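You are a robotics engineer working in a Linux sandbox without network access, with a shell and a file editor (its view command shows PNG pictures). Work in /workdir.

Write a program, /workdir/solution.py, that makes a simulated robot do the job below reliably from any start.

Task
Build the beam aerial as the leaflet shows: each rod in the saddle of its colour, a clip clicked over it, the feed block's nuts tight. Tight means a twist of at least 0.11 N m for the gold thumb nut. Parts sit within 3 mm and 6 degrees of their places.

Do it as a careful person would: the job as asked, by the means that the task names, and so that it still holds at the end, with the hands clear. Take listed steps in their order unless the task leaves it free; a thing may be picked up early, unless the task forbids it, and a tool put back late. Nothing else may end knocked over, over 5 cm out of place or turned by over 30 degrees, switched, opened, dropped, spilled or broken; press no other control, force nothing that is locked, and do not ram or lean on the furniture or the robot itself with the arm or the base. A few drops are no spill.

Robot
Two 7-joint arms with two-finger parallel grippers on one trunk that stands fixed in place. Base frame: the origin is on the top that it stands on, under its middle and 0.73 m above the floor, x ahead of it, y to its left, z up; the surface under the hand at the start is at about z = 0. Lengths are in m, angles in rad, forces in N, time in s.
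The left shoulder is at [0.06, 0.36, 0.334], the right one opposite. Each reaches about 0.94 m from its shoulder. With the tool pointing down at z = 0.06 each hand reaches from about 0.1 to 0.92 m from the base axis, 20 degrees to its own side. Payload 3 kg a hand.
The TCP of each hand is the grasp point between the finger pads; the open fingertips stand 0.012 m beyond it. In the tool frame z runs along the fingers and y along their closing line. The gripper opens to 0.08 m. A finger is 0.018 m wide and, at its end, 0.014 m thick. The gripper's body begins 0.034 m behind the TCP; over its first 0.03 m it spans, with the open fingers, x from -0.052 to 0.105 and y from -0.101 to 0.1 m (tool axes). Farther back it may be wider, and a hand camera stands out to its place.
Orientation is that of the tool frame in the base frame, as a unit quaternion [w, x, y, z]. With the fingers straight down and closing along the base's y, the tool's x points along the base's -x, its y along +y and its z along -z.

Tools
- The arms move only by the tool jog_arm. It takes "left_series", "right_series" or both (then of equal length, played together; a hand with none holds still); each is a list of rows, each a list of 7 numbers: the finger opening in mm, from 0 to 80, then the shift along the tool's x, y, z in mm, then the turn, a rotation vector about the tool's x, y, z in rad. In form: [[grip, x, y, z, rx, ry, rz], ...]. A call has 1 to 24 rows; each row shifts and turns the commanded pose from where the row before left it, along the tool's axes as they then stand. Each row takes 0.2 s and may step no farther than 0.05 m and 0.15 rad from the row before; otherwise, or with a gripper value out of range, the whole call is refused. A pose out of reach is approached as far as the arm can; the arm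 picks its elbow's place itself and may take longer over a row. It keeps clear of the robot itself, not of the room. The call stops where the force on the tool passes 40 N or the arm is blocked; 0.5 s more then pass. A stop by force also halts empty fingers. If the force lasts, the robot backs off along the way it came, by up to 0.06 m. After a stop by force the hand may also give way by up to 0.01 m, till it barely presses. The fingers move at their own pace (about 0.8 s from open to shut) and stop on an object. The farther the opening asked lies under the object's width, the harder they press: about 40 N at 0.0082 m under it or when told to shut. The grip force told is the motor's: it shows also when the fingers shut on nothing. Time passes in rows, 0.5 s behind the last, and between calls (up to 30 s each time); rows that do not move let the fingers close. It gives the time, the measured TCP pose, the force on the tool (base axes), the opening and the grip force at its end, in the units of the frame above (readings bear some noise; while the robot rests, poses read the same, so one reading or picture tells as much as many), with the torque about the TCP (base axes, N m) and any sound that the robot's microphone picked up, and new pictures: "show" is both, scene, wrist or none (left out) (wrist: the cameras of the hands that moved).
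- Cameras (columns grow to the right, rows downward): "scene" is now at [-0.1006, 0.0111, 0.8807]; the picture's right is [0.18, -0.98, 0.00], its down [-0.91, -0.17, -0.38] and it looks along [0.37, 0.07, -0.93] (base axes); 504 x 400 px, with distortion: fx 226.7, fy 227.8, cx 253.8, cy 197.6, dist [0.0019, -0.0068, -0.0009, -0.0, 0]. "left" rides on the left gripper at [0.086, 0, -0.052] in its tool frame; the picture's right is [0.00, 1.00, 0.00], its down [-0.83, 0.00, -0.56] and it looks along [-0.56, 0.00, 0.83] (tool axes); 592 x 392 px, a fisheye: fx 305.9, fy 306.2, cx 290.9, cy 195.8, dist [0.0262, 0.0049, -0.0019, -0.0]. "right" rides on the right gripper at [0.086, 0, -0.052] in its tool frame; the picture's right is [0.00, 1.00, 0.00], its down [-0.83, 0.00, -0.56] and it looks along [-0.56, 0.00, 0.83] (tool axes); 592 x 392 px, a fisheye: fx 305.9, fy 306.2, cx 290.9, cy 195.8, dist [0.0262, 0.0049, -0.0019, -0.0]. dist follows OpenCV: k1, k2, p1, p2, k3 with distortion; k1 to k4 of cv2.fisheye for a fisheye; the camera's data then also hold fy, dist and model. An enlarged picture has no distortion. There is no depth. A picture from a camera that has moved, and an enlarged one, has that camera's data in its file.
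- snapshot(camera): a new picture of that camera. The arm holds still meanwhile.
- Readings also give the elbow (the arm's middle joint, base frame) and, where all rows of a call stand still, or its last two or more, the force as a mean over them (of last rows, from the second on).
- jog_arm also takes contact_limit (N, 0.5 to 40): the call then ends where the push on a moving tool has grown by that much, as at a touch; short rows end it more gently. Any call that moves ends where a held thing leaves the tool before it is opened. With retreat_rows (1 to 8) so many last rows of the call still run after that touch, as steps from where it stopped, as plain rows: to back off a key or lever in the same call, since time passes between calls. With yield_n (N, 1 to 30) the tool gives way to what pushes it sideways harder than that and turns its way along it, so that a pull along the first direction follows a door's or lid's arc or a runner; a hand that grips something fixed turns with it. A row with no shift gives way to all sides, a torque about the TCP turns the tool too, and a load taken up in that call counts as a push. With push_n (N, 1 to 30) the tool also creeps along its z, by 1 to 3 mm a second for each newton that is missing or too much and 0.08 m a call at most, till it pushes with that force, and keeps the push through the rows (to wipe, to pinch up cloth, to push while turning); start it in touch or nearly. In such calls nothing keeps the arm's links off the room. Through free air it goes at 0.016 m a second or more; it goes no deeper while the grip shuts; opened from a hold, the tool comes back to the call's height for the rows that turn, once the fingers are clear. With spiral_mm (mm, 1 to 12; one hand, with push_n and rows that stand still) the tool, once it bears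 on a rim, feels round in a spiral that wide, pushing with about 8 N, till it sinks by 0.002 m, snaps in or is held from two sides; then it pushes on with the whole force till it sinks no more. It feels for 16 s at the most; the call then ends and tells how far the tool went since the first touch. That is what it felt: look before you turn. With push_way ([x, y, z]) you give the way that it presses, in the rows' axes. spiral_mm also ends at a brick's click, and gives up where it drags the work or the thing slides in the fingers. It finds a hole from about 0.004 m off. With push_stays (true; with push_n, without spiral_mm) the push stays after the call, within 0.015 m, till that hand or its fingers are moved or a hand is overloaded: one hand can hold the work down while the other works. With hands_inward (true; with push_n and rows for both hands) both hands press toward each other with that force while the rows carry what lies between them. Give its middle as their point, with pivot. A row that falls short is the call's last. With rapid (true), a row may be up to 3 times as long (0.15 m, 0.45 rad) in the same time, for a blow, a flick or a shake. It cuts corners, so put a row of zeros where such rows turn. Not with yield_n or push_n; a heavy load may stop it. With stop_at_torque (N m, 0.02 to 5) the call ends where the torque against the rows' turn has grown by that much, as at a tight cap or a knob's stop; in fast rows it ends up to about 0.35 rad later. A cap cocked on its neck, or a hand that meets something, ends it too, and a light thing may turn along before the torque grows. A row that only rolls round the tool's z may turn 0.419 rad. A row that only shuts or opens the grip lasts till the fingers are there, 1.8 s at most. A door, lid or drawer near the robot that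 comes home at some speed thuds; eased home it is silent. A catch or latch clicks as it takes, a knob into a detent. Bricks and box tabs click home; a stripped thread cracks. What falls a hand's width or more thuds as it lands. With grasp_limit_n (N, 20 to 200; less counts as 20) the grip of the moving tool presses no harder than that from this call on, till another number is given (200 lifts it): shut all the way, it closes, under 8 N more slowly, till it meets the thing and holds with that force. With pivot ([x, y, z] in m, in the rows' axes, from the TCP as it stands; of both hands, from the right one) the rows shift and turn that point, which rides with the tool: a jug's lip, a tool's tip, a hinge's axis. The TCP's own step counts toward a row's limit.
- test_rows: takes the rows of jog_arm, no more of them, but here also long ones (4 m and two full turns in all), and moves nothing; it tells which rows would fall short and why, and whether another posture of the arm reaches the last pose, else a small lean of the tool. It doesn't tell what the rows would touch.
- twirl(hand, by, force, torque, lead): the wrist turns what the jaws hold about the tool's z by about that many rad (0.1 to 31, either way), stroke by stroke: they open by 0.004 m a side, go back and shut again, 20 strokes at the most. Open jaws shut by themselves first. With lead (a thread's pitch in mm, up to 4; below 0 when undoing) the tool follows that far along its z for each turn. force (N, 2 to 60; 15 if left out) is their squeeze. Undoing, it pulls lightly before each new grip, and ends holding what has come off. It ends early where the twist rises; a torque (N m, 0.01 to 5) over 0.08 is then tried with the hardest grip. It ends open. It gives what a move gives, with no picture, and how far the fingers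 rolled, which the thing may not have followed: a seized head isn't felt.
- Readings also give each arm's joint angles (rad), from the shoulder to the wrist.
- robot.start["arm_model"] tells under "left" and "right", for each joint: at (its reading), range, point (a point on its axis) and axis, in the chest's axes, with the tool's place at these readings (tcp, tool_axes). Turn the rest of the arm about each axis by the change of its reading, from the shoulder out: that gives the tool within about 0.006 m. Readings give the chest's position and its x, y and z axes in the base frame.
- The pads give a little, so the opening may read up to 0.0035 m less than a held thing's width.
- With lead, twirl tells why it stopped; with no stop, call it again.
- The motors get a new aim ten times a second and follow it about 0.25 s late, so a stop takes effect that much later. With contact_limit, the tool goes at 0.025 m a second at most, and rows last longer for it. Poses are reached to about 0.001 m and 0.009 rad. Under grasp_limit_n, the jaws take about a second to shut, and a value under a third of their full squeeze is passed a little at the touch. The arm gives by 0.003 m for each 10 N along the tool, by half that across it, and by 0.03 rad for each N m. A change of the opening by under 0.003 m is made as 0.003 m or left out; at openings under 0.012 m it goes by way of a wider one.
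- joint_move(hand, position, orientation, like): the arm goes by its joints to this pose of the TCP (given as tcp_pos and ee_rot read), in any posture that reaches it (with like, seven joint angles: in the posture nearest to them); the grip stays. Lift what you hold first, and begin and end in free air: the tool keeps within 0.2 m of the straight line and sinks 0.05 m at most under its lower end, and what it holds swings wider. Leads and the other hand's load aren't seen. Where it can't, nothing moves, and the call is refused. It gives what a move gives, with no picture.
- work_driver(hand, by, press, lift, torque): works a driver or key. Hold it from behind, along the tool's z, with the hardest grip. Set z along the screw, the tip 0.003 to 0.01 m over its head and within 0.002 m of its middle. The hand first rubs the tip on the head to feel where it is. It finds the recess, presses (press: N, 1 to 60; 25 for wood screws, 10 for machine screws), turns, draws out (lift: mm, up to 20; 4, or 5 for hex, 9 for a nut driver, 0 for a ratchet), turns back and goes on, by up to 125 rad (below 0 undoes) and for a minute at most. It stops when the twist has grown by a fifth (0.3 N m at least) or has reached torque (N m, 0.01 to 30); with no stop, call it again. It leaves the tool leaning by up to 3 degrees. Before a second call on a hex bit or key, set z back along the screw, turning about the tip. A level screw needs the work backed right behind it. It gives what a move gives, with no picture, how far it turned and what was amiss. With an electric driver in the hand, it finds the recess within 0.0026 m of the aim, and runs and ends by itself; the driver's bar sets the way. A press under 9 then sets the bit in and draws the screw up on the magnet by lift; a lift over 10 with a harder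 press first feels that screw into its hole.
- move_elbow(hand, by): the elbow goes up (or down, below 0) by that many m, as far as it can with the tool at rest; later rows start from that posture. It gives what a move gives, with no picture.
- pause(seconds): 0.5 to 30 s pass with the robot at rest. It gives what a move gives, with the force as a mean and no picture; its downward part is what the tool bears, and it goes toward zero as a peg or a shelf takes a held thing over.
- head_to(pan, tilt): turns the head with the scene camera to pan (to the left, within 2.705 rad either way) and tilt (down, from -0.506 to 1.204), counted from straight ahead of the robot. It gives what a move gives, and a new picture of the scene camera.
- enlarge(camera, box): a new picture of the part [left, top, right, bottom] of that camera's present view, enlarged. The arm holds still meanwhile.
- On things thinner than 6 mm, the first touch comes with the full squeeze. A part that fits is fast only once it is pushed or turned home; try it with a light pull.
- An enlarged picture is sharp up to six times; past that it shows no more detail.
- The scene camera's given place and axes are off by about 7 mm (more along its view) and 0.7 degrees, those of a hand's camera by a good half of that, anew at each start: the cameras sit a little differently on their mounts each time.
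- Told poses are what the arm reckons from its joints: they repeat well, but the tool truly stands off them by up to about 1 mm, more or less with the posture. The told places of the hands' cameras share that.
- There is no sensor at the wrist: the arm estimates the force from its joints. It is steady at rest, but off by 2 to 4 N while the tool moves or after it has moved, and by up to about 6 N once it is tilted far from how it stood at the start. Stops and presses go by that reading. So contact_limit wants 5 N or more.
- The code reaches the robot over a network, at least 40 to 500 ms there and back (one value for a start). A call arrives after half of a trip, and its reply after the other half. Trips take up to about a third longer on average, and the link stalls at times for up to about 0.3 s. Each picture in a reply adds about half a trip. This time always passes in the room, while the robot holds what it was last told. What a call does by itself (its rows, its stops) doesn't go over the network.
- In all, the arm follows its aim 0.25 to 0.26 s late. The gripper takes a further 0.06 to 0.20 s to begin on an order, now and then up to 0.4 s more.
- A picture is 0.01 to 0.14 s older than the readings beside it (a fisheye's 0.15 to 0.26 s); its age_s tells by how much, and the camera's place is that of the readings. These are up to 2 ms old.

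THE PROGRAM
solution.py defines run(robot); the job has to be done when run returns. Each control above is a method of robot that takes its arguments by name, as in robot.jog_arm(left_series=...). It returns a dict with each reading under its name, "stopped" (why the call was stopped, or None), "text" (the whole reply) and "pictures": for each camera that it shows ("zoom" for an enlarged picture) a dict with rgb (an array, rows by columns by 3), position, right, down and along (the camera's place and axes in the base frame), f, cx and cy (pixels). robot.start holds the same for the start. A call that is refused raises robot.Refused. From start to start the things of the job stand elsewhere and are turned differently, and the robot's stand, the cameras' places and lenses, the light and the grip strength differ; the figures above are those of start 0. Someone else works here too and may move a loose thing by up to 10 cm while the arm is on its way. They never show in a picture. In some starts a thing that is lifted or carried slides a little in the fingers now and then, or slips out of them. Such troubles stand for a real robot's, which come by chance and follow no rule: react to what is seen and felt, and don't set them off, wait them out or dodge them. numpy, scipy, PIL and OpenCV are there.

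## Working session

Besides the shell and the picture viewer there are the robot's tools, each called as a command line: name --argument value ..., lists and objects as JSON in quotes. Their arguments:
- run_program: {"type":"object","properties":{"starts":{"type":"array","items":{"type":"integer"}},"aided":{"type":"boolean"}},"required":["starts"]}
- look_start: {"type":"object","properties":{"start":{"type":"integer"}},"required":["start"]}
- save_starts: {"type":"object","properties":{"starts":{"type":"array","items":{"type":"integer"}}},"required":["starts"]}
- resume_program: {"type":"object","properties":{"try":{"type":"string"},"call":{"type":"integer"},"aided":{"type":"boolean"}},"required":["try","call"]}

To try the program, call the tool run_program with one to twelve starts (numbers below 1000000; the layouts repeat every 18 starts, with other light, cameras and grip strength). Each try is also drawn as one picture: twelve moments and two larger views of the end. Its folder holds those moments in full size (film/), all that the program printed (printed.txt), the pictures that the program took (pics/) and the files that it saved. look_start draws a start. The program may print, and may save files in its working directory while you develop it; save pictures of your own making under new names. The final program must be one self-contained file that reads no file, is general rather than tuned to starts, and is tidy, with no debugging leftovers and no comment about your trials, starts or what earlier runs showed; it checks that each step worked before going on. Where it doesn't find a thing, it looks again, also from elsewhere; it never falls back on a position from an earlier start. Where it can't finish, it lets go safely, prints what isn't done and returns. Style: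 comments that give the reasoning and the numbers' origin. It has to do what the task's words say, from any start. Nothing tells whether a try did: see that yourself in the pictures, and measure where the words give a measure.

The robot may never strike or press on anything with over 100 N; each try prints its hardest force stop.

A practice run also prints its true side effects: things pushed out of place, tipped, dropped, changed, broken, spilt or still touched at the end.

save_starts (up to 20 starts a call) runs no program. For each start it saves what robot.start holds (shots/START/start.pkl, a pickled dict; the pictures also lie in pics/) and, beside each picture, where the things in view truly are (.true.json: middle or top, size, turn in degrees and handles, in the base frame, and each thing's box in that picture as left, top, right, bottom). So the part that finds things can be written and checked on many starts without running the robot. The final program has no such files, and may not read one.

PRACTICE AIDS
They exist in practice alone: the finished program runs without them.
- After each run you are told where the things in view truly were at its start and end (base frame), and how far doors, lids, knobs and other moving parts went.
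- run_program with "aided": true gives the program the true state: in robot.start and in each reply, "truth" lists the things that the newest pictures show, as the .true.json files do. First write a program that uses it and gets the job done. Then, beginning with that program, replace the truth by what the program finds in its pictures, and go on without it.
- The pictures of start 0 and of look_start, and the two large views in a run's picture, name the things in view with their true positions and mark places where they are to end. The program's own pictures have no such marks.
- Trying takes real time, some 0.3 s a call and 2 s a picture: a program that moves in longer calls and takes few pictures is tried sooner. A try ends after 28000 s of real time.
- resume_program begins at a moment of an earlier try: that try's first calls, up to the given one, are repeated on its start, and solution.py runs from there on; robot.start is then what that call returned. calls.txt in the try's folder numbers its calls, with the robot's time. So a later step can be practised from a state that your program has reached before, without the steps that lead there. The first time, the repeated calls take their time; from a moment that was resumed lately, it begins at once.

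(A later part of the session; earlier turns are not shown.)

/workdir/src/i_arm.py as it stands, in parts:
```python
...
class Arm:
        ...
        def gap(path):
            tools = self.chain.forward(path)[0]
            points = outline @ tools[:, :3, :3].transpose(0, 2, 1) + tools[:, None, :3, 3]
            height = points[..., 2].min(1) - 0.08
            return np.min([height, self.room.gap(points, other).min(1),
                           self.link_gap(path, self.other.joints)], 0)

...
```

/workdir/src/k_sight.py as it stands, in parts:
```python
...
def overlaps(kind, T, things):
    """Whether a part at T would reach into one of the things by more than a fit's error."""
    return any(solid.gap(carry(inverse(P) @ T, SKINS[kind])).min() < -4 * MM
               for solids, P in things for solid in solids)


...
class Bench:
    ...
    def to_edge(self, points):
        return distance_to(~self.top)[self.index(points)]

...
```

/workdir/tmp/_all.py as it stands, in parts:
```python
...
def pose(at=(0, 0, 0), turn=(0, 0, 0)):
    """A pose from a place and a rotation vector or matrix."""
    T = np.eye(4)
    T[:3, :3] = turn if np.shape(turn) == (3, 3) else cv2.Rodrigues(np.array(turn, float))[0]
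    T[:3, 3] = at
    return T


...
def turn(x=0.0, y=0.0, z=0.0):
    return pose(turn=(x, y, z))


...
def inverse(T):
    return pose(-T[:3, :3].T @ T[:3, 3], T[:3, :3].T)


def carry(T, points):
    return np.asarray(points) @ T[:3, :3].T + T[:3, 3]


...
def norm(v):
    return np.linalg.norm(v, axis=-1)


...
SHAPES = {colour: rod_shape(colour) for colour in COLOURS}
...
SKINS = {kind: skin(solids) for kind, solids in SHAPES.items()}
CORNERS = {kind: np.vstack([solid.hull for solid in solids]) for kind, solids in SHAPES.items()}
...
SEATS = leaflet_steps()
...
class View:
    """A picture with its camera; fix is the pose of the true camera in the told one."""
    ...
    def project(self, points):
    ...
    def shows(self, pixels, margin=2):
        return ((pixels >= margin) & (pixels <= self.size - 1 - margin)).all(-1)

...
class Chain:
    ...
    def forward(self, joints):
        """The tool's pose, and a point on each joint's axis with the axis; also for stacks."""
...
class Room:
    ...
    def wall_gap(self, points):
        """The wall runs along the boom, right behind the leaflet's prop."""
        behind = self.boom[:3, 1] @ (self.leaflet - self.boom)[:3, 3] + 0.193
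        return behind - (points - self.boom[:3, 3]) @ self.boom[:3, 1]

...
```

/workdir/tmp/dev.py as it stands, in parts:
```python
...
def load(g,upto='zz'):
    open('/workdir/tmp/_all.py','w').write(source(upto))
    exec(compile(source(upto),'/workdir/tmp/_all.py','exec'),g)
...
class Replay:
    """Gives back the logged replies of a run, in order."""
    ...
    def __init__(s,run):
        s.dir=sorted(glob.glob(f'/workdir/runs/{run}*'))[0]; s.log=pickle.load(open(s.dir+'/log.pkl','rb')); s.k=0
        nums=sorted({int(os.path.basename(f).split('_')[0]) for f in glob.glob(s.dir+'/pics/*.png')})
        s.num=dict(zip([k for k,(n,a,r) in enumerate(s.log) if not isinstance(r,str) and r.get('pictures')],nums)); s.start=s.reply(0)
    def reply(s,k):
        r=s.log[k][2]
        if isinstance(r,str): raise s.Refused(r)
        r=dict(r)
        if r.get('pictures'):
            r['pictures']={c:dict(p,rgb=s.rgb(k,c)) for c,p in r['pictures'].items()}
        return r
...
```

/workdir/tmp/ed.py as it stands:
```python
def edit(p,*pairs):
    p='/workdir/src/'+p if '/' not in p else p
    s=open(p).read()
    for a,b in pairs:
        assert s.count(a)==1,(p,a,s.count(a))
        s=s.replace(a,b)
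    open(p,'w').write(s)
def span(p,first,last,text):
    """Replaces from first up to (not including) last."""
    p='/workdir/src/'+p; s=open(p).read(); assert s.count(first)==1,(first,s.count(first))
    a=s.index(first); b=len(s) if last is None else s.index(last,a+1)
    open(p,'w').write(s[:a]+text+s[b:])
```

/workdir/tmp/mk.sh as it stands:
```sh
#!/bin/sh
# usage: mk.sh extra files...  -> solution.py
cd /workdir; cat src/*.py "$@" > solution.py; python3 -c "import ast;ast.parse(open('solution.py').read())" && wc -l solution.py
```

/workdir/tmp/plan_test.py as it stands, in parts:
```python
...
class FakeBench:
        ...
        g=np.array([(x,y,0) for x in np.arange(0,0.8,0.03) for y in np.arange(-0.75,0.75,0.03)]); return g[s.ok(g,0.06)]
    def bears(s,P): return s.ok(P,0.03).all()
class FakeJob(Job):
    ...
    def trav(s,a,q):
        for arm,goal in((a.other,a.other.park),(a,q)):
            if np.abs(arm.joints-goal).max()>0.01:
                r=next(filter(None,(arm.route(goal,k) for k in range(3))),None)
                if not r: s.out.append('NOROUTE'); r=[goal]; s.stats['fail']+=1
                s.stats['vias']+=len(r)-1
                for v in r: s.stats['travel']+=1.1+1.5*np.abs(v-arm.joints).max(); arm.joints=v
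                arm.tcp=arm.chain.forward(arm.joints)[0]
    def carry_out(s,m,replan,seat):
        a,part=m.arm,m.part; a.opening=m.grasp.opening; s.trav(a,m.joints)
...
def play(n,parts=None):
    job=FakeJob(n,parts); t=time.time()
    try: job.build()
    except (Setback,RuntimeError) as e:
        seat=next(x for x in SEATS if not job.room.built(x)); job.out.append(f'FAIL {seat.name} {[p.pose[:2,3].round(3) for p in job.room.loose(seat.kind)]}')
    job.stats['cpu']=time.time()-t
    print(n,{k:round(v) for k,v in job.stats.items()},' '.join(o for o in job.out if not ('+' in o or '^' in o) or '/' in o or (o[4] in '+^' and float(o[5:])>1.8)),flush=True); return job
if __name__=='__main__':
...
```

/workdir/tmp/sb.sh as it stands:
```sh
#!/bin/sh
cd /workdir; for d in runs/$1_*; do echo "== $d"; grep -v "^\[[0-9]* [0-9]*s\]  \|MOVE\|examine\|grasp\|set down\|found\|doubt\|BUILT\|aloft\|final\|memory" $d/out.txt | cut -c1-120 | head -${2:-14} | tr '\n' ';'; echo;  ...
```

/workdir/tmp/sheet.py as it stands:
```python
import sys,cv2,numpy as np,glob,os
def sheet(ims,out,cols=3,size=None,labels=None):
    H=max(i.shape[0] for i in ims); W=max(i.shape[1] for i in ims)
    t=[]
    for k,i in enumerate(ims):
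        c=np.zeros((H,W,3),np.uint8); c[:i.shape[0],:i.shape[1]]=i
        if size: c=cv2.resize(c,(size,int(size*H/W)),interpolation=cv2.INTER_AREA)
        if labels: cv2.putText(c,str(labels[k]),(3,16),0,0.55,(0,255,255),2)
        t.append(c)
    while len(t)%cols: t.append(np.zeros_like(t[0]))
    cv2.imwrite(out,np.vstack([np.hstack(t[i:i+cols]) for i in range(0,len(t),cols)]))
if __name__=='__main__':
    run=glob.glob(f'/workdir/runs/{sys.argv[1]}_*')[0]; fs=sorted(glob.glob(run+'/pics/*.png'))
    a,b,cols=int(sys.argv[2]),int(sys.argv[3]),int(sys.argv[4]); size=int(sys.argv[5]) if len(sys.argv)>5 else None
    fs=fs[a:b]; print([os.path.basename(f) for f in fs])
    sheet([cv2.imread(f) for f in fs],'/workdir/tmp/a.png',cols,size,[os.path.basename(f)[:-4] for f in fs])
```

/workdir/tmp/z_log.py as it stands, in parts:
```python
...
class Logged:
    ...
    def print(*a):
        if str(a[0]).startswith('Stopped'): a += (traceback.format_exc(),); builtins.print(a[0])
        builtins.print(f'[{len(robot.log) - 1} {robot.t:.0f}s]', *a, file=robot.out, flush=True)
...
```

```bash
cd /workdir/tmp; export OMP_NUM_THREADS=1 OPENBLAS_NUM_THREADS=1; python3 - <<'EOF'
from ed import *
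edit('/workdir/tmp/plan_test.py', ('''    def bears(s,P)''','''    def to_edge(s,P):
        room=s.room; loc=carry(inverse(room.boom),P); w=room.wall_gap(P); return np.min([w,0.86-w,0.65-np.abs(loc[:,0]+0.012)],0)
    def bears(s,P)'''),
("                s.stats['vias']+=len(r)-1\n","""                s.stats['vias']+=len(r)-1
                if arm.load:
                    P=arm.chain.forward(np.vstack([np.linspace(a,b,10) for a,b in zip([arm.joints]+r,r)]))[0][:,:3,3]; s.stats['high']=max(s.stats.get('high',0),1000*P[:,2].max()); s.stats['edge']=min(s.stats.get('edge',999),1000*s.sight.bench.to_edge(P).min()); s.stats['len']=s.stats.get('len',0)+100*norm(np.diff(P,axis=0)).sum()
"""),
("' '.join(o for o in job.out if not ('+' in o or '^' in o) or '/' in o or (o[4] in '+^' and float(o[5:])>1.8))","' '.join(o for o in job.out if o.isupper() or 'FAIL' in o)"))
EOF
(SRC=/workdir/tmp/src_038 timeout 560 python3 plan_test.py 0 1 2 3 4 5 6 7 8 > p_old.txt 2>&1 &) ; sleep 2; timeout 560 python3 plan_test.py 0 1 2 3 4 5 6 7 8 > p_new.txt 2>&1; sleep 5; paste -d'\n' p_old.txt p_new.txt | tr -d "'{}" | cut -c1-150
```

```text
0 moves: 29, vias: 23, fail: 1, travel: 239, high: 541, edge: -174, len: 1135, cpu: 50 TRACE
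0 moves: 29, vias: 15, fail: 0, travel: 216, high: 251, edge: 155, len: 733, cpu: 50 
1 moves: 27, vias: 29, fail: 0, travel: 252, high: 259, edge: 51, len: 1029, cpu: 36 
1 moves: 27, vias: 27, fail: 0, travel: 245, high: 239, edge: 178, len: 975, cpu: 40 
2 moves: 29, vias: 21, fail: 0, travel: 253, high: 293, edge: 106, len: 975, cpu: 31 
2 moves: 29, vias: 16, fail: 0, travel: 247, high: 196, edge: 171, len: 835, cpu: 32 
3 moves: 29, vias: 17, fail: 0, travel: 232, high: 243, edge: 133, len: 916, cpu: 24 
3 moves: 29, vias: 15, fail: 0, travel: 231, high: 191, edge: 148, len: 869, cpu: 24 
4 moves: 28, vias: 16, fail: 0, travel: 236, high: 164, edge: 161, len: 899, cpu: 19 
4 moves: 28, vias: 14, fail: 0, travel: 230, high: 174, edge: 161, len: 849, cpu: 19 
5 moves: 27, vias: 15, fail: 0, travel: 221, high: 331, edge: 114, len: 925, cpu: 25 
5 moves: 28, vias: 15, fail: 0, travel: 241, high: 218, edge: 164, len: 951, cpu: 27 
6 moves: 33, vias: 34, fail: 1, travel: 305, high: 293, edge: -48, len: 1285, cpu: 62 TRACE
6 moves: 33, vias: 25, fail: 0, travel: 287, high: 196, edge: 177, len: 1075, cpu: 64 
7 moves: 30, vias: 6, fail: 0, travel: 233, high: 216, edge: 168, len: 965, cpu: 29 
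7 moves: 30, vias: 10, fail: 0, travel: 232, high: 189, edge: 168, len: 919, cpu: 31 
8 moves: 32, vias: 20, fail: 0, travel: 262, high: 262, edge: 101, len: 938, cpu: 34 
8 moves: 32, vias: 21, fail: 0, travel: 262, high: 240, edge: 107, len: 951, cpu: 34 
```

```bash
cd /workdir/tmp; export OMP_NUM_THREADS=1 OPENBLAS_NUM_THREADS=1; cat > t73.py <<'EOF'
from dev import *
import re
load(globals())
boom=pose((0.33,-0.042,0),(0,0,-np.pi/2)); things=[(SHAPES['boom'],boom),(SHAPES['block'],boom@SEATS[0].pose)]
for l in open('/workdir/runs/039_start3000/out.txt'):
    if 'aloft' in l and 'array' in l:
        v=[np.array(x.split(','),float) for x in re.findall(r'array\(\[(.*?)\]',l)]; T=pose(v[0],np.column_stack([np.cross(v[1],v[2]),v[1],v[2]]))
        t=time.time(); print(l.split()[6],overlaps('orange',T,things),round(1000*min(s.gap(carry(inverse(P)@T,SKINS['orange'])).min() for S,P in things for s in S),1),end='; ')
print(time.time()-t)
r=Replay('039_start3008')
for k,at in((307,[0.5834,0.0069,0.0136]),(588,[0.5837,0.0148,0.0136])):
    v=View(list(r.reply(k)['pictures'].values())[0]); P=v.project(carry(pose(at)@turn(y=np.pi/2),CORNERS['clip'])); print(P.min(0),P.max(0),v.shows(P).all())
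EOF
python3 t73.py
```

```text
0.55 True -9.5; 0.54 True -9.1; 0.41 True -6.4; 0.45 True -9.2; 0.59 False -0.1; 0.39 True -5.7; 0.47 True -4.3; 0.53 False -1.1; 0.56 True -9.4; 0.69 True -6.6; 0.35 True -4.8; 0.33 False -3.4; 0.35 True -6.3; 0.88 False 0.8; 0.0040171146392822266
[135.989  -15.2904] [172.7468  16.9278] False
[127.1501 -12.6769] [163.9549  19.1321] False
```

```bash
cd /workdir/tmp; export OMP_NUM_THREADS=1 OPENBLAS_NUM_THREADS=1; (timeout 560 python3 plan_test.py 9 10 11 12 13 > p_a.txt 2>&1 &) ; sleep 2; timeout 560 python3 plan_test.py 14 15 16 17 > p_b.txt 2>&1; sleep 60; cat p_a.txt p_b.txt | tr -d "'{}" | cut -c1-150; ./mk.sh tmp/z_log.py
```

```text
9 moves: 30, vias: 16, fail: 0, travel: 257, high: 179, edge: 155, len: 1015, cpu: 20 
10 moves: 29, vias: 13, fail: 0, travel: 239, high: 200, edge: 206, len: 746, cpu: 25 
11 moves: 29, vias: 14, fail: 0, travel: 235, high: 158, edge: 226, len: 924, cpu: 30 
12 moves: 30, vias: 20, fail: 1, travel: 253, high: 177, edge: 164, len: 1116, cpu: 28 TRACE
14 moves: 30, vias: 17, fail: 0, travel: 234, high: 180, edge: 187, len: 859, cpu: 24 
15 moves: 29, vias: 11, fail: 1, travel: 214, high: 175, edge: 111, len: 882, cpu: 28 TRACE
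16 moves: 30, vias: 19, fail: 0, travel: 279, high: 243, edge: 117, len: 1111, cpu: 37 
17 moves: 29, vias: 14, fail: 1, travel: 233, high: 320, edge: 184, len: 880, cpu: 38 TRACE
2738 solution.py
```

run_program --starts '[3012,3013,3014,3015,3016,3017,3018,3019,3020,3021,3022,3023]'

```text
start 3012: the program ran to its end; ended at 1370 s after 568 calls; force stops 0; side effects: none; picture: runs/040_start3012/film.png
truly, at the start (base frame, m): red aerial rod middle [0.412, 0.315, 0.007], turned 76.0 degrees; orange aerial rod middle [0.404, -0.483, 0.007], turned 81.0 degrees; yellow aerial rod middle [0.373, -0.289, 0.007], turned -30.0 degrees; green aerial rod middle [0.487, 0.252, 0.007], turned -84.0 degrees; blue aerial rod middle [0.271, -0.057, 0.007], turned 88.0 degrees; purple aerial rod middle [0.098, 0.097, 0.007], turned -71.0 degrees; black feed block middle [0.36, 0.041, 0.007], turned -121.0 degrees; white saddle clip middle [0.132, 0.252, 0.008], turned -36.0 degrees; white saddle clip middle [0.231, 0.221, 0.008], turned -18.0 degrees; white saddle clip middle [0.301, 0.246, 0.008], turned 166.0 degrees; white saddle clip middle [0.193, -0.224, 0.008], turned -123.0 degrees; white saddle clip middle [0.126, 0.022, 0.008], turned -109.0 degrees; white saddle clip middle [0.169, -0.097, 0.008], turned -174.0 degrees; gold thumb nut middle [0.386, -0.098, 0.007], turned 168.0 degrees; gold thumb nut middle [0.435, -0.139, 0.007], turned -9.0 degrees; aerial leaflet middle [0.586, -0.04, 0.133], turned -87.0 degrees
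truly, at the end (base frame, m): red aerial rod middle [0.33, 0.185, 0.061], turned 90.0 degrees; orange aerial rod middle [0.33, 0.026, 0.061], turned 90.0 degrees; yellow aerial rod middle [0.33, -0.042, 0.061], turned -90.0 degrees; green aerial rod middle [0.33, -0.109, 0.061], turned -89.0 degrees; blue aerial rod middle [0.33, -0.176, 0.061], turned 90.0 degrees; purple aerial rod middle [0.33, -0.243, 0.061], turned -90.0 degrees; black feed block middle [0.33, 0.106, 0.059], turned -90.0 degrees; white saddle clip middle [0.33, 0.025, 0.062], turned -90.0 degrees; white saddle clip middle [0.33, -0.176, 0.062], turned -90.0 degrees; white saddle clip middle [0.33, -0.243, 0.062], turned 90.0 degrees; white saddle clip middle [0.33, 0.185, 0.062], turned -90.0 degrees; white saddle clip middle [0.33, -0.109, 0.062], turned 90.0 degrees; white saddle clip middle [0.33, -0.042, 0.062], turned 90.0 degrees; gold thumb nut middle [0.33, 0.127, 0.072], turned 147.0 degrees; gold thumb nut middle [0.33, 0.083, 0.072], turned -2.0 degrees

start 3013: the program ran to its end; ended at 1378 s after 591 calls; force stops 0; side effects: none; picture: runs/040_start3013/film.png
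truly, at the start (base frame, m): red aerial rod middle [0.214, 0.17, 0.007], turned 134.0 degrees; orange aerial rod middle [0.422, -0.475, 0.007], turned -42.0 degrees; yellow aerial rod middle [0.638, -0.348, 0.007], turned 63.0 degrees; green aerial rod middle [0.126, 0.241, 0.007], turned 135.0 degrees; blue aerial rod middle [0.218, -0.342, 0.007], turned 47.0 degrees; purple aerial rod middle [0.126, -0.024, 0.007], turned 111.0 degrees; black feed block middle [0.274, -0.089, 0.007], turned -130.0 degrees; white saddle clip middle [0.18, -0.184, 0.008], turned -29.0 degrees; white saddle clip middle [0.425, -0.074, 0.008], turned 68.0 degrees; white saddle clip middle [0.345, -0.011, 0.008], turned 158.0 degrees; white saddle clip middle [0.391, -0.264, 0.008], turned -149.0 degrees; white saddle clip middle [0.288, -0.271, 0.008], turned -93.0 degrees; white saddle clip middle [0.746, -0.203, 0.008], turned -160.0 degrees; gold thumb nut middle [0.574, -0.226, 0.007], turned 122.0 degrees; gold thumb nut middle [0.458, -0.037, 0.007], turned -35.0 degrees; aerial leaflet middle [0.563, 0.077, 0.133], turned -40.0 degrees
truly, at the end (base frame, m): red aerial rod middle [0.244, 0.011, 0.061], turned 135.0 degrees; orange aerial rod middle [0.357, -0.103, 0.061], turned -45.0 degrees; yellow aerial rod middle [0.404, -0.15, 0.061], turned 135.0 degrees; green aerial rod middle [0.452, -0.197, 0.061], turned 135.0 degrees; blue aerial rod middle [0.499, -0.245, 0.061], turned 135.0 degrees; purple aerial rod middle [0.547, -0.292, 0.061], turned 135.0 degrees; black feed block middle [0.301, -0.045, 0.059], turned -45.0 degrees; white saddle clip middle [0.547, -0.292, 0.062], turned 135.0 degrees; white saddle clip middle [0.244, 0.011, 0.062], turned -45.0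 degrees; white saddle clip middle [0.357, -0.103, 0.062], turned -45.0 degrees; white saddle clip middle [0.404, -0.15, 0.062], turned 135.0 degrees; white saddle clip middle [0.452, -0.197, 0.062], turned 135.0 degrees; white saddle clip middle [0.499, -0.245, 0.062], turned -45.0 degrees; gold thumb nut middle [0.316, -0.062, 0.072], turned 22.0 degrees; gold thumb nut middle [0.285, -0.03, 0.072], turned -47.0 degrees

start 3014: the program ran to its end; ended at 1352 s after 634 calls; force stops 1, the hardest at 44 N; side effects: none; picture: runs/040_start3014/film.png
truly, at the start (base frame, m): red aerial rod middle [0.534, 0.202, 0.007], turned 27.0 degrees; yellow aerial rod middle [0.455, -0.2, 0.007], turned -19.0 degrees; green aerial rod middle [0.321, 0.17, 0.007], turned 80.0 degrees; blue aerial rod middle [0.328, -0.395, 0.007], turned 7.0 degrees; purple aerial rod middle [0.2, -0.059, 0.007], turned -29.0 degrees; black feed block middle [0.473, 0.042, 0.007], turned -111.0 degrees; white saddle clip middle [0.299, 0.09, 0.008], turned 68.0 degrees; white saddle clip middle [0.148, -0.268, 0.008], turned -6.0 degrees; white saddle clip middle [0.345, -0.119, 0.008], turned -135.0 degrees; gold thumb nut middle [0.666, -0.388, 0.007], turned 83.0 degrees; gold thumb nut middle [0.505, -0.355, 0.007], turned 67.0 degrees; aerial leaflet middle [0.677, -0.13, 0.133], turned -90.0 degrees; masking tape middle [0.68, 0.37, 0.013], turned -90.0 degrees
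truly, at the end (base frame, m): red aerial rod middle [0.38, 0.085, 0.061], turned 90.0 degrees; orange aerial rod middle [0.38, -0.075, 0.061], turned -89.0 degrees; yellow aerial rod middle [0.38, -0.142, 0.061], turned 90.0 degrees; green aerial rod middle [0.38, -0.209, 0.061], turned 91.0 degrees; blue aerial rod middle [0.38, -0.276, 0.061], turned 90.0 degrees; purple aerial rod middle [0.381, -0.343, 0.061], turned -90.0 degrees; black feed block middle [0.38, 0.006, 0.059], turned 90.0 degrees; white saddle clip middle [0.38, 0.085, 0.062], turned -90.0 degrees; white saddle clip middle [0.38, -0.276, 0.062], turned -90.0 degrees; white saddle clip middle [0.38, -0.343, 0.062], turned -90.0 degrees; white saddle clip middle [0.38, -0.142, 0.062], turned 90.0 degrees; white saddle clip middle [0.38, -0.209, 0.062], turned -90.0 degrees; white saddle clip middle [0.38, -0.075, 0.062], turned 90.0 degrees

start 3015: the program ran to its end; ended at 1672 s after 672 calls; force stops 3, the hardest at 40 N; side effects: none; picture: runs/040_start3015/film.png
truly, at the start (base frame, m): red aerial rod middle [0.266, 0.2, 0.007], turned -14.0 degrees; orange aerial rod middle [0.301, -0.425, 0.007], turned 22.0 degrees; yellow aerial rod middle [0.398, -0.405, 0.007], turned -1.0 degrees; green aerial rod middle [0.492, 0.228, 0.007], turned 99.0 degrees; blue aerial rod middle [0.314, 0.011, 0.007], turned -112.0 degrees; purple aerial rod middle [0.341, 0.407, 0.007], turned 100.0 degrees; black feed block middle [0.469, -0.211, 0.007], turned 48.0 degrees; white saddle clip middle [0.404, 0.282, 0.008], turned 140.0 degrees; white saddle clip middle [0.302, -0.095, 0.008], turned -14.0 degrees; white saddle clip middle [0.459, 0.097, 0.008],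 turned -89.0 degrees; white saddle clip middle [0.18, 0.16, 0.008], turned -116.0 degrees; white saddle clip middle [0.513, 0.098, 0.008], turned -111.0 degrees; white saddle clip middle [0.174, 0.015, 0.008], turned 178.0 degrees; gold thumb nut middle [0.351, -0.093, 0.007], turned -138.0 degrees; gold thumb nut middle [0.215, -0.202, 0.007], turned 82.0 degrees; aerial leaflet middle [0.667, -0.022, 0.133], turned -90.0 degrees
truly, at the end (base frame, m): red aerial rod middle [0.266, 0.2, 0.007], turned -14.0 degrees; orange aerial rod middle [0.301, -0.425, 0.007], turned 22.0 degrees; yellow aerial rod middle [0.398, -0.405, 0.007], turned -1.0 degrees; green aerial rod middle [0.492, 0.228, 0.007], turned 99.0 degrees; blue aerial rod middle [0.492, -0.372, 0.007], turned -172.0 degrees; purple aerial rod middle [0.341, 0.407, 0.007], turned 100.0 degrees; black feed block middle [0.38, 0.156, 0.059], turned -90.0 degrees; white saddle clip middle [0.404, 0.282, 0.008], turned 140.0 degrees; white saddle clip middle [0.461, -0.493, 0.008], turned 17.0 degrees; white saddle clip middle [0.52, -0.551, 0.008], turned -89.0 degrees; white saddle clip middle [0.18, 0.16, 0.008], turned -116.0 degrees; white saddle clip middle [0.513, 0.098, 0.008], turned -111.0 degrees; white saddle clip middle [0.174, 0.015, 0.008], turned 178.0 degrees; gold thumb nut middle [0.253, -0.057, 0.007], turned 37.0 degrees; gold thumb nut middle [0.38, 0.177, 0.072], turned 74.0 degrees
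Stopped: the thumb nut 1 can't be built in

start 3016: the program ran to its end; ended at 1258 s after 547 calls; force stops 0; side effects: none; picture: runs/040_start3016/film.png
truly, at the start (base frame, m): red aerial rod middle [0.477, 0.09, 0.007], turned 165.0 degrees; orange aerial rod middle [0.475, -0.469, 0.007], turned -3.0 degrees; yellow aerial rod middle [0.152, -0.207, 0.007], turned -72.0 degrees; green aerial rod middle [0.153, 0.118, 0.007], turned -37.0 degrees; blue aerial rod middle [0.287, -0.457, 0.007], turned 135.0 degrees; purple aerial rod middle [0.44, 0.339, 0.007], turned 160.0 degrees; black feed block middle [0.354, -0.095, 0.007], turned -135.0 degrees; white saddle clip middle [0.135, -0.001, 0.008], turned 155.0 degrees; white saddle clip middle [0.537, 0.016, 0.008], turned -82.0 degrees; white saddle clip middle [0.227, -0.045, 0.008], turned 0.0 degrees; white saddle clip middle [0.441, -0.262, 0.008], turned -2.0 degrees; white saddle clip middle [0.245, -0.271, 0.008], turned -143.0 degrees; white saddle clip middle [0.348, 0.07, 0.008], turned -83.0 degrees; gold thumb nut middle [0.485, -0.141, 0.007], turned -89.0 degrees; gold thumb nut middle [0.297, 0.124, 0.007], turned -60.0 degrees; aerial leaflet middle [0.677, -0.03, 0.133], turned -90.0 degrees
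truly, at the end (base frame, m): red aerial rod middle [0.38, 0.185, 0.061], turned 91.0 degrees; orange aerial rod middle [0.38, 0.025, 0.061], turned 90.0 degrees; yellow aerial rod middle [0.38, -0.042, 0.061], turned -90.0 degrees; green aerial rod middle [0.38, -0.109, 0.061], turned -90.0 degrees; blue aerial rod middle [0.38, -0.176, 0.061], turned -89.0 degrees; purple aerial rod middle [0.38, -0.243, 0.061], turned 90.0 degrees; black feed block middle [0.38, 0.106, 0.059], turned -90.0 degrees; white saddle clip middle [0.38, 0.025, 0.062], turned -90.0 degrees; white saddle clip middle [0.38, -0.243, 0.062], turned -90.0 degrees; white saddle clip middle [0.38, -0.109, 0.062], turned -90.0 degrees; white saddle clip middle [0.38, -0.042, 0.062], turned -90.0 degrees; white saddle clip middle [0.38, -0.176, 0.062], turned -90.0 degrees; white saddle clip middle [0.38, 0.185, 0.062], turned -90.0 degrees; gold thumb nut middle [0.38, 0.127, 0.072], turned -47.0 degrees

start 3017: the program ran to its end; ended at 1602 s after 705 calls; force stops 0; side effects: none; picture: runs/040_start3017/film.png
truly, at the start (base frame, m): red aerial rod middle [0.184, -0.029, 0.007], turned -6.0 degrees; orange aerial rod middle [0.54, -0.583, 0.007], turned -54.0 degrees; yellow aerial rod middle [0.156, -0.564, 0.007], turned -18.0 degrees; green aerial rod middle [0.427, 0.231, 0.007], turned -144.0 degrees; blue aerial rod middle [0.272, -0.4, 0.007], turned 43.0 degrees; purple aerial rod middle [0.487, -0.005, 0.007], turned 118.0 degrees; black feed block middle [0.474, -0.214, 0.007], turned -151.0 degrees; white saddle clip middle [0.248, -0.21, 0.008], turned 44.0 degrees; white saddle clip middle [0.282, -0.153, 0.008], turned 58.0 degrees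; white saddle clip middle [0.35, -0.141, 0.008], turned 83.0 degrees; white saddle clip middle [0.284, -0.254, 0.008], turned 8.0 degrees; white saddle clip middle [0.345, -0.565, 0.008], turned -172.0 degrees; white saddle clip middle [0.262, -0.297, 0.008], turned -28.0 degrees; gold thumb nut middle [0.389, -0.496, 0.007], turned 167.0 degrees; gold thumb nut middle [0.479, -0.353, 0.007], turned 87.0 degrees; aerial leaflet middle [0.678, -0.197, 0.133], turned -90.0 degrees
truly, at the end (base frame, m): red aerial rod middle [0.38, 0.035, 0.061], turned 90.0 degrees; orange aerial rod middle [0.38, -0.125, 0.061], turned 90.0 degrees; yellow aerial rod middle [0.38, -0.192, 0.061], turned -90.0 degrees; green aerial rod middle [0.38, -0.259, 0.061], turned 90.0 degrees; blue aerial rod middle [0.381, -0.326, 0.061], turned 90.0 degrees; purple aerial rod middle [0.38, -0.392, 0.061], turned 90.0 degrees; black feed block middle [0.38, -0.045, 0.059], turned 90.0 degrees; white saddle clip middle [0.746, 0.034, 0.008], turned 171.0 degrees; white saddle clip middle [0.38, -0.125, 0.062], turned -90.0 degrees; white saddle clip middle [0.38, -0.259, 0.062], turned -90.0 degrees; white saddle clip middle [0.38, -0.326, 0.062], turned 90.0 degrees; white saddle clip middle [0.38, -0.192, 0.062], turned -90.0 degrees; white saddle clip middle [0.38, 0.035, 0.062], turned -90.0 degrees; gold thumb nut middle [0.38, -0.067, 0.072], turned -156.0 degrees; gold thumb nut middle [0.38, -0.023, 0.072], turned 63.0 degrees
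Stopped: the clip on the purple rod can't be built in

start 3018: the program ran to its end; ended at 1339 s after 574 calls; force stops 0; side effects: none; picture: runs/040_start3018/film.png
truly, at the start (base frame, m): red aerial rod middle [0.141, 0.133, 0.007], turned 152.0 degrees; orange aerial rod middle [0.248, -0.447, 0.007], turned -14.0 degrees; yellow aerial rod middle [0.226, -0.007, 0.007], turned 4.0 degrees; green aerial rod middle [0.363, 0.297, 0.007], turned 90.0 degrees; blue aerial rod middle [0.453, -0.363, 0.007], turned 45.0 degrees; purple aerial rod middle [0.333, 0.217, 0.007], turned -110.0 degrees; black feed block middle [0.405, 0.053, 0.007], turned 151.0 degrees; white saddle clip middle [0.435, -0.085, 0.008], turned -8.0 degrees; white saddle clip middle [0.143, -0.111, 0.008], turned -177.0 degrees; white saddle clip middle [0.383, -0.1, 0.008], turned 154.0 degrees; white saddle clip middle [0.241, -0.131, 0.008], turned 110.0 degrees; white saddle clip middle [0.239, -0.297, 0.008], turned 177.0 degrees; gold thumb nut middle [0.457, -0.276, 0.007], turned 109.0 degrees; aerial leaflet middle [0.616, 0.008, 0.133], turned -91.0 degrees; tape measure middle [0.64, -0.51, 0.033], turned -120.0 degrees; masking tape middle [0.63, 0.47, 0.013], turned -90.0 degrees
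truly, at the end (base frame, m): red aerial rod middle [0.33, 0.185, 0.061], turned 90.0 degrees; orange aerial rod middle [0.33, 0.025, 0.061], turned -90.0 degrees; yellow aerial rod middle [0.33, -0.042, 0.061], turned 90.0 degrees; green aerial rod middle [0.33, -0.109, 0.061], turned 90.0 degrees; blue aerial rod middle [0.33, -0.176, 0.061], turned 90.0 degrees; purple aerial rod middle [0.33, -0.243, 0.061], turned 90.0 degrees; black feed block middle [0.33, 0.105, 0.059], turned 90.0 degrees; white saddle clip middle [0.33, -0.176, 0.062], turned 90.0 degrees; white saddle clip middle [0.33, -0.243, 0.062], turned -90.0 degrees; white saddle clip middle [0.33, 0.185, 0.062], turned 90.0 degrees; white saddle clip middle [0.33, -0.042, 0.062], turned 90.0 degrees; white saddle clip middle [0.33, -0.109, 0.062], turned 90.0 degrees; white saddle clip middle [0.33, 0.025, 0.062], turned 90.0 degrees; gold thumb nut middle [0.33, 0.083, 0.072], turned -48.0 degrees; gold thumb nut middle [0.33, 0.127, 0.072], turned 88.0 degrees

start 3019: the program ran to its end; ended at 2690 s after 1201 calls; force stops 0; side effects: none; picture: runs/040_start3019/film.png
truly, at the start (base frame, m): red aerial rod middle [0.537, 0.372, 0.007], turned -140.0 degrees; orange aerial rod middle [0.144, -0.111, 0.007], turned 40.0 degrees; yellow aerial rod middle [0.22, -0.215, 0.007], turned 154.0 degrees; green aerial rod middle [0.512, 0.522, 0.007], turned -131.0 degrees; blue aerial rod middle [0.022, 0.156, 0.007], turned -37.0 degrees; purple aerial rod middle [0.536, 0.153, 0.007], turned -164.0 degrees; black feed block middle [0.337, -0.022, 0.007], turned -44.0 degrees; white saddle clip middle [0.675, 0.376, 0.008], turned -35.0 degrees; white saddle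 clip middle [0.31, 0.177, 0.008], turned 63.0 degrees; white saddle clip middle [0.446, 0.147, 0.008], turned -44.0 degrees; white saddle clip middle [0.359, 0.201, 0.008], turned -120.0 degrees; white saddle clip middle [0.039, -0.136, 0.008], turned 3.0 degrees; white saddle clip middle [0.242, -0.101, 0.008], turned 145.0 degrees; gold thumb nut middle [0.165, 0.233, 0.007], turned 13.0 degrees; gold thumb nut middle [0.453, -0.034, 0.007], turned -30.0 degrees; aerial leaflet middle [0.563, -0.111, 0.133], turned -135.0 degrees
truly, at the end (base frame, m): red aerial rod middle [0.506, 0.251, 0.061], turned -135.0 degrees; orange aerial rod middle [0.393, 0.138, 0.061], turned 45.0 degrees; yellow aerial rod middle [0.345, 0.09, 0.061], turned -135.0 degrees; green aerial rod middle [0.298, 0.043, 0.061], turned -135.0 degrees; blue aerial rod middle [0.25, -0.004, 0.061], turned -135.0 degrees; purple aerial rod middle [0.203, -0.051, 0.061], turned 45.0 degrees; black feed block middle [0.449, 0.194, 0.059], turned 46.0 degrees; white saddle clip middle [0.345, 0.09, 0.062], turned -135.0 degrees; white saddle clip middle [0.203, -0.052, 0.062], turned 45.0 degrees; white saddle clip middle [0.392, 0.138, 0.062], turned 45.0 degrees; white saddle clip middle [0.506, 0.251, 0.062], turned -135.0 degrees; white saddle clip middle [0.25, -0.004, 0.062], turned -135.0 degrees; white saddle clip middle [0.298, 0.043, 0.062], turned -135.0 degrees; gold thumb nut middle [0.433, 0.179, 0.072], turned 42.0 degrees; gold thumb nut middle [0.465, 0.21, 0.072], turned -69.0 degrees

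start 3020: the program ran to its end; ended at 1157 s after 529 calls; force stops 0; side effects: none; picture: runs/040_start3020/film.png
truly, at the start (base frame, m): red aerial rod middle [0.365, 0.233, 0.007], turned -87.0 degrees; orange aerial rod middle [0.257, -0.454, 0.007], turned 84.0 degrees; yellow aerial rod middle [0.533, -0.449, 0.007], turned 61.0 degrees; green aerial rod middle [0.354, 0.381, 0.007], turned -21.0 degrees; blue aerial rod middle [0.26, -0.113, 0.007], turned 39.0 degrees; purple aerial rod middle [0.248, 0.118, 0.007], turned 36.0 degrees; black feed block middle [0.45, 0.101, 0.007], turned -150.0 degrees; white saddle clip middle [0.481, -0.116, 0.008], turned -105.0 degrees; white saddle clip middle [0.335, 0.177, 0.008], turned -60.0 degrees; white saddle clip middle [0.188, -0.262, 0.008], turned 161.0 degrees; white saddle clip middle [0.195, -0.314, 0.008], turned 153.0 degrees; white saddle clip middle [0.341, -0.053, 0.008], turned 9.0 degrees; white saddle clip middle [0.3, -0.236, 0.008], turned -179.0 degrees; gold thumb nut middle [0.443, -0.336, 0.007], turned -119.0 degrees; gold thumb nut middle [0.513, -0.198, 0.007], turned -150.0 degrees; aerial leaflet middle [0.646, -0.056, 0.133], turned -92.0 degrees
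truly, at the end (base frame, m): red aerial rod middle [0.38, 0.135, 0.061], turned -90.0 degrees; orange aerial rod middle [0.38, -0.025, 0.061], turned 90.0 degrees; yellow aerial rod middle [0.38, -0.092, 0.061], turned 90.0 degrees; green aerial rod middle [0.38, -0.159, 0.061], turned -90.0 degrees; blue aerial rod middle [0.38, -0.226, 0.061], turned 90.0 degrees; purple aerial rod middle [0.38, -0.293, 0.061], turned -90.0 degrees; black feed block middle [0.38, 0.056, 0.059], turned -90.0 degrees; white saddle clip middle [0.38, -0.226, 0.062], turned 90.0 degrees; white saddle clip middle [0.38, -0.293, 0.062], turned -90.0 degrees; white saddle clip middle [0.38, -0.025, 0.062], turned 90.0 degrees; white saddle clip middle [0.38, -0.092, 0.062], turned 90.0 degrees; white saddle clip middle [0.38, 0.135, 0.062], turned 90.0 degrees; white saddle clip middle [0.38, -0.159, 0.062], turned -90.0 degrees; gold thumb nut middle [0.38, 0.033, 0.072], turned -115.0 degrees; gold thumb nut middle [0.38, 0.077, 0.072], turned 177.0 degrees

start 3021: the program ran to its end; ended at 1174 s after 524 calls; force stops 0; side effects: none; picture: runs/040_start3021/film.png
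truly, at the start (base frame, m): red aerial rod middle [0.414, 0.123, 0.007], turned 1.0 degrees; orange aerial rod middle [0.317, -0.367, 0.007], turned -180.0 degrees; yellow aerial rod middle [0.442, -0.276, 0.007], turned -179.0 degrees; green aerial rod middle [0.351, 0.357, 0.007], turned 130.0 degrees; blue aerial rod middle [0.245, -0.642, 0.007], turned 37.0 degrees; purple aerial rod middle [0.317, 0.146, 0.007], turned -71.0 degrees; black feed block middle [0.46, -0.096, 0.007], turned 26.0 degrees; white saddle clip middle [0.333, -0.198, 0.008], turned 177.0 degrees; white saddle clip middle [0.13, 0.012, 0.008], turned 29.0 degrees; white saddle clip middle [0.494, 0.05, 0.008], turned -116.0 degrees; white saddle clip middle [0.359, -0.479, 0.008], turned 106.0 degrees; white saddle clip middle [0.297, -0.054, 0.008], turned 109.0 degrees; white saddle clip middle [0.265, -0.423, 0.008], turned 25.0 degrees; gold thumb nut middle [0.513, -0.479, 0.007], turned 12.0 degrees; gold thumb nut middle [0.592, -0.573, 0.007], turned 31.0 degrees; masking tape middle [0.68, 0.32, 0.013], turned -90.0 degrees
truly, at the end (base frame, m): red aerial rod middle [0.38, 0.035, 0.061], turned -90.0 degrees; orange aerial rod middle [0.38, -0.125, 0.061], turned -90.0 degrees; yellow aerial rod middle [0.38, -0.192, 0.061], turned -90.0 degrees; green aerial rod middle [0.38, -0.259, 0.061], turned -90.0 degrees; blue aerial rod middle [0.38, -0.325, 0.061], turned 90.0 degrees; purple aerial rod middle [0.38, -0.393, 0.061], turned -90.0 degrees; black feed block middle [0.38, -0.044, 0.059], turned -90.0 degrees; white saddle clip middle [0.38, -0.125, 0.062], turned -90.0 degrees; white saddle clip middle [0.38, -0.393, 0.062], turned -90.0 degrees; white saddle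 clip middle [0.38, -0.326, 0.062], turned -90.0 degrees; white saddle clip middle [0.38, -0.259, 0.062], turned -90.0 degrees; white saddle clip middle [0.38, 0.035, 0.062], turned 90.0 degrees; white saddle clip middle [0.38, -0.192, 0.062], turned 90.0 degrees

start 3022: the program ran to its end; ended at 1333 s after 549 calls; force stops 0; side effects: none; picture: runs/040_start3022/film.png
truly, at the start (base frame, m): red aerial rod middle [0.469, 0.399, 0.007], turned 60.0 degrees; yellow aerial rod middle [0.476, -0.379, 0.007], turned -173.0 degrees; green aerial rod middle [0.415, 0.038, 0.007], turned 126.0 degrees; blue aerial rod middle [0.388, -0.349, 0.007], turned -136.0 degrees; purple aerial rod middle [0.469, 0.218, 0.007], turned 146.0 degrees; black feed block middle [0.362, -0.14, 0.007], turned -99.0 degrees; white saddle clip middle [0.303, 0.232, 0.008], turned 4.0 degrees; white saddle clip middle [0.226, 0.211, 0.008], turned 73.0 degrees; white saddle clip middle [0.035, -0.195, 0.008], turned -56.0 degrees; white saddle clip middle [0.187, 0.152, 0.008], turned 134.0 degrees; white saddle clip middle [0.249, -0.122, 0.008], turned 91.0 degrees; white saddle clip middle [0.404, -0.469, 0.008], turned 59.0 degrees; gold thumb nut middle [0.155, -0.241, 0.007], turned 136.0 degrees; gold thumb nut middle [0.481, -0.169, 0.007], turned 92.0 degrees; aerial leaflet middle [0.627, -0.08, 0.133], turned -90.0 degrees; tape measure middle [0.64, -0.56, 0.033], turned -120.0 degrees
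truly, at the end (base frame, m): red aerial rod middle [0.33, 0.135, 0.061], turned 90.0 degrees; orange aerial rod middle [0.33, -0.025, 0.061], turned -90.0 degrees; yellow aerial rod middle [0.33, -0.092, 0.061], turned -90.0 degrees; green aerial rod middle [0.33, -0.159, 0.061], turned 90.0 degrees; blue aerial rod middle [0.33, -0.226, 0.061], turned -90.0 degrees; purple aerial rod middle [0.33, -0.293, 0.061], turned 90.0 degrees; black feed block middle [0.33, 0.055, 0.059], turned -90.0 degrees; white saddle clip middle [0.33, -0.293, 0.062], turned 90.0 degrees; white saddle clip middle [0.33, -0.226, 0.062], turned -90.0 degrees; white saddle clip middle [0.33, -0.159, 0.062], turned -90.0 degrees; white saddle clip middle [0.33, -0.092, 0.062], turned 90.0 degrees; white saddle clip middle [0.33, -0.025, 0.062], turned 90.0 degrees; white saddle clip middle [0.33, 0.135, 0.062], turned 90.0 degrees; gold thumb nut middle [0.33, 0.033, 0.072], turned 112.0 degrees; gold thumb nut middle [0.33, 0.077, 0.072], turned 89.0 degrees

start 3023: the program ran to its end; ended at 1232 s after 565 calls; force stops 0; side effects: none; picture: runs/040_start3023/film.png
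truly, at the start (base frame, m): red aerial rod middle [0.419, -0.044, 0.007], turned 7.0 degrees; orange aerial rod middle [0.458, -0.214, 0.007], turned 142.0 degrees; yellow aerial rod middle [0.258, -0.512, 0.007], turned -55.0 degrees; green aerial rod middle [0.55, 0.253, 0.007], turned -163.0 degrees; blue aerial rod middle [0.502, -0.386, 0.007], turned -13.0 degrees; purple aerial rod middle [0.19, 0.252, 0.007], turned 110.0 degrees; black feed block middle [0.525, -0.05, 0.007], turned 0.0 degrees; white saddle clip middle [0.285, -0.209, 0.008], turned -145.0 degrees; white saddle clip middle [0.309, -0.397, 0.008], turned -22.0 degrees; white saddle clip middle [0.191, -0.238, 0.008], turned 16.0 degrees; white saddle clip middle [0.278, -0.063, 0.008], turned 101.0 degrees; white saddle clip middle [0.228, -0.401, 0.008], turned -174.0 degrees; white saddle clip middle [0.324, -0.086, 0.008], turned -110.0 degrees; gold thumb nut middle [0.447, -0.371, 0.007], turned 34.0 degrees; gold thumb nut middle [0.579, -0.435, 0.007], turned -171.0 degrees; aerial leaflet middle [0.677, -0.08, 0.133], turned -90.0 degrees
truly, at the end (base frame, m): red aerial rod middle [0.38, 0.135, 0.061], turned -90.0 degrees; orange aerial rod middle [0.38, -0.025, 0.061], turned -90.0 degrees; yellow aerial rod middle [0.38, -0.092, 0.061], turned 90.0 degrees; green aerial rod middle [0.38, -0.159, 0.061], turned -90.0 degrees; blue aerial rod middle [0.38, -0.226, 0.061], turned 90.0 degrees; purple aerial rod middle [0.38, -0.293, 0.061], turned 90.0 degrees; black feed block middle [0.38, 0.056, 0.059], turned 90.0 degrees; white saddle clip middle [0.38, 0.135, 0.062], turned -90.0 degrees; white saddle clip middle [0.38, -0.226, 0.062], turned -90.0 degrees; white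 saddle clip middle [0.38, -0.159, 0.062], turned 90.0 degrees; white saddle clip middle [0.38, -0.092, 0.062], turned 90.0 degrees; white saddle clip middle [0.38, -0.293, 0.062], turned 90.0 degrees; white saddle clip middle [0.38, -0.025, 0.062], turned 90.0 degrees; gold thumb nut middle [0.38, 0.077, 0.072], turned 101.0 degrees; gold thumb nut middle [0.38, 0.033, 0.072], turned -103.0 degrees
```

```bash
cd /workdir/tmp; ./sb.sh 040 2>&1 | cut -c1-200 | head -120
```

```text
== runs/040_start3012
[568 1367s] The aerial is built.;
== runs/040_start3013
[591 1375s] The aerial is built.;
== runs/040_start3014
[50 119s] feed block: the part slipped out of the fingers;[460 1066s] clip on the green rod: the left arm was stopped: stopped (left hand): the force on the tool passed its limit;[634 1350s] The aeria
== runs/040_start3015
[141 407s] thumb nut 1: the nut doesn't get tight;[146 414s] thumb nut 1: seen from close by, the part lies too awkwardly;[190 509s] thumb nut 1: the part doesn't go into its seat;[220 580s] thumb nut
== runs/040_start3016
[82 175s] feed block: the jaws didn't shut on the part as they should;[547 1256s] The aerial is built.;
== runs/040_start3017
[94 191s] feed block: the part slipped out of the fingers;[536 1250s] clip on the purple rod: the part slipped out of the fingers;[539 1255s] clip on the purple rod: the clip part isn't where it was s
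== runs/040_start3018
[299 880s] blue rod: the jaws didn't shut on the part as they should;[300 880s] blue rod: the blue part isn't where it was seen;[574 1336s] The aerial is built.;
== runs/040_start3019
[905 2102s] clip on the purple rod: no way for the left arm;[927 2128s] clip on the purple rod: no way for the left arm;[1201 2686s] The aerial is built.;
== runs/040_start3020
[529 1155s] The aerial is built.;
== runs/040_start3021
[84 181s] feed block: the jaws didn't shut on the part as they should;[85 181s] feed block: the block part isn't where it was seen;[524 1172s] The aerial is built.;
== runs/040_start3022
[182 647s] yellow rod: the jaws didn't shut on the part as they should;[183 647s] yellow rod: the yellow part isn't where it was seen;[549 1329s] The aerial is built.;
== runs/040_start3023
[565 1231s] The aerial is built.;
```

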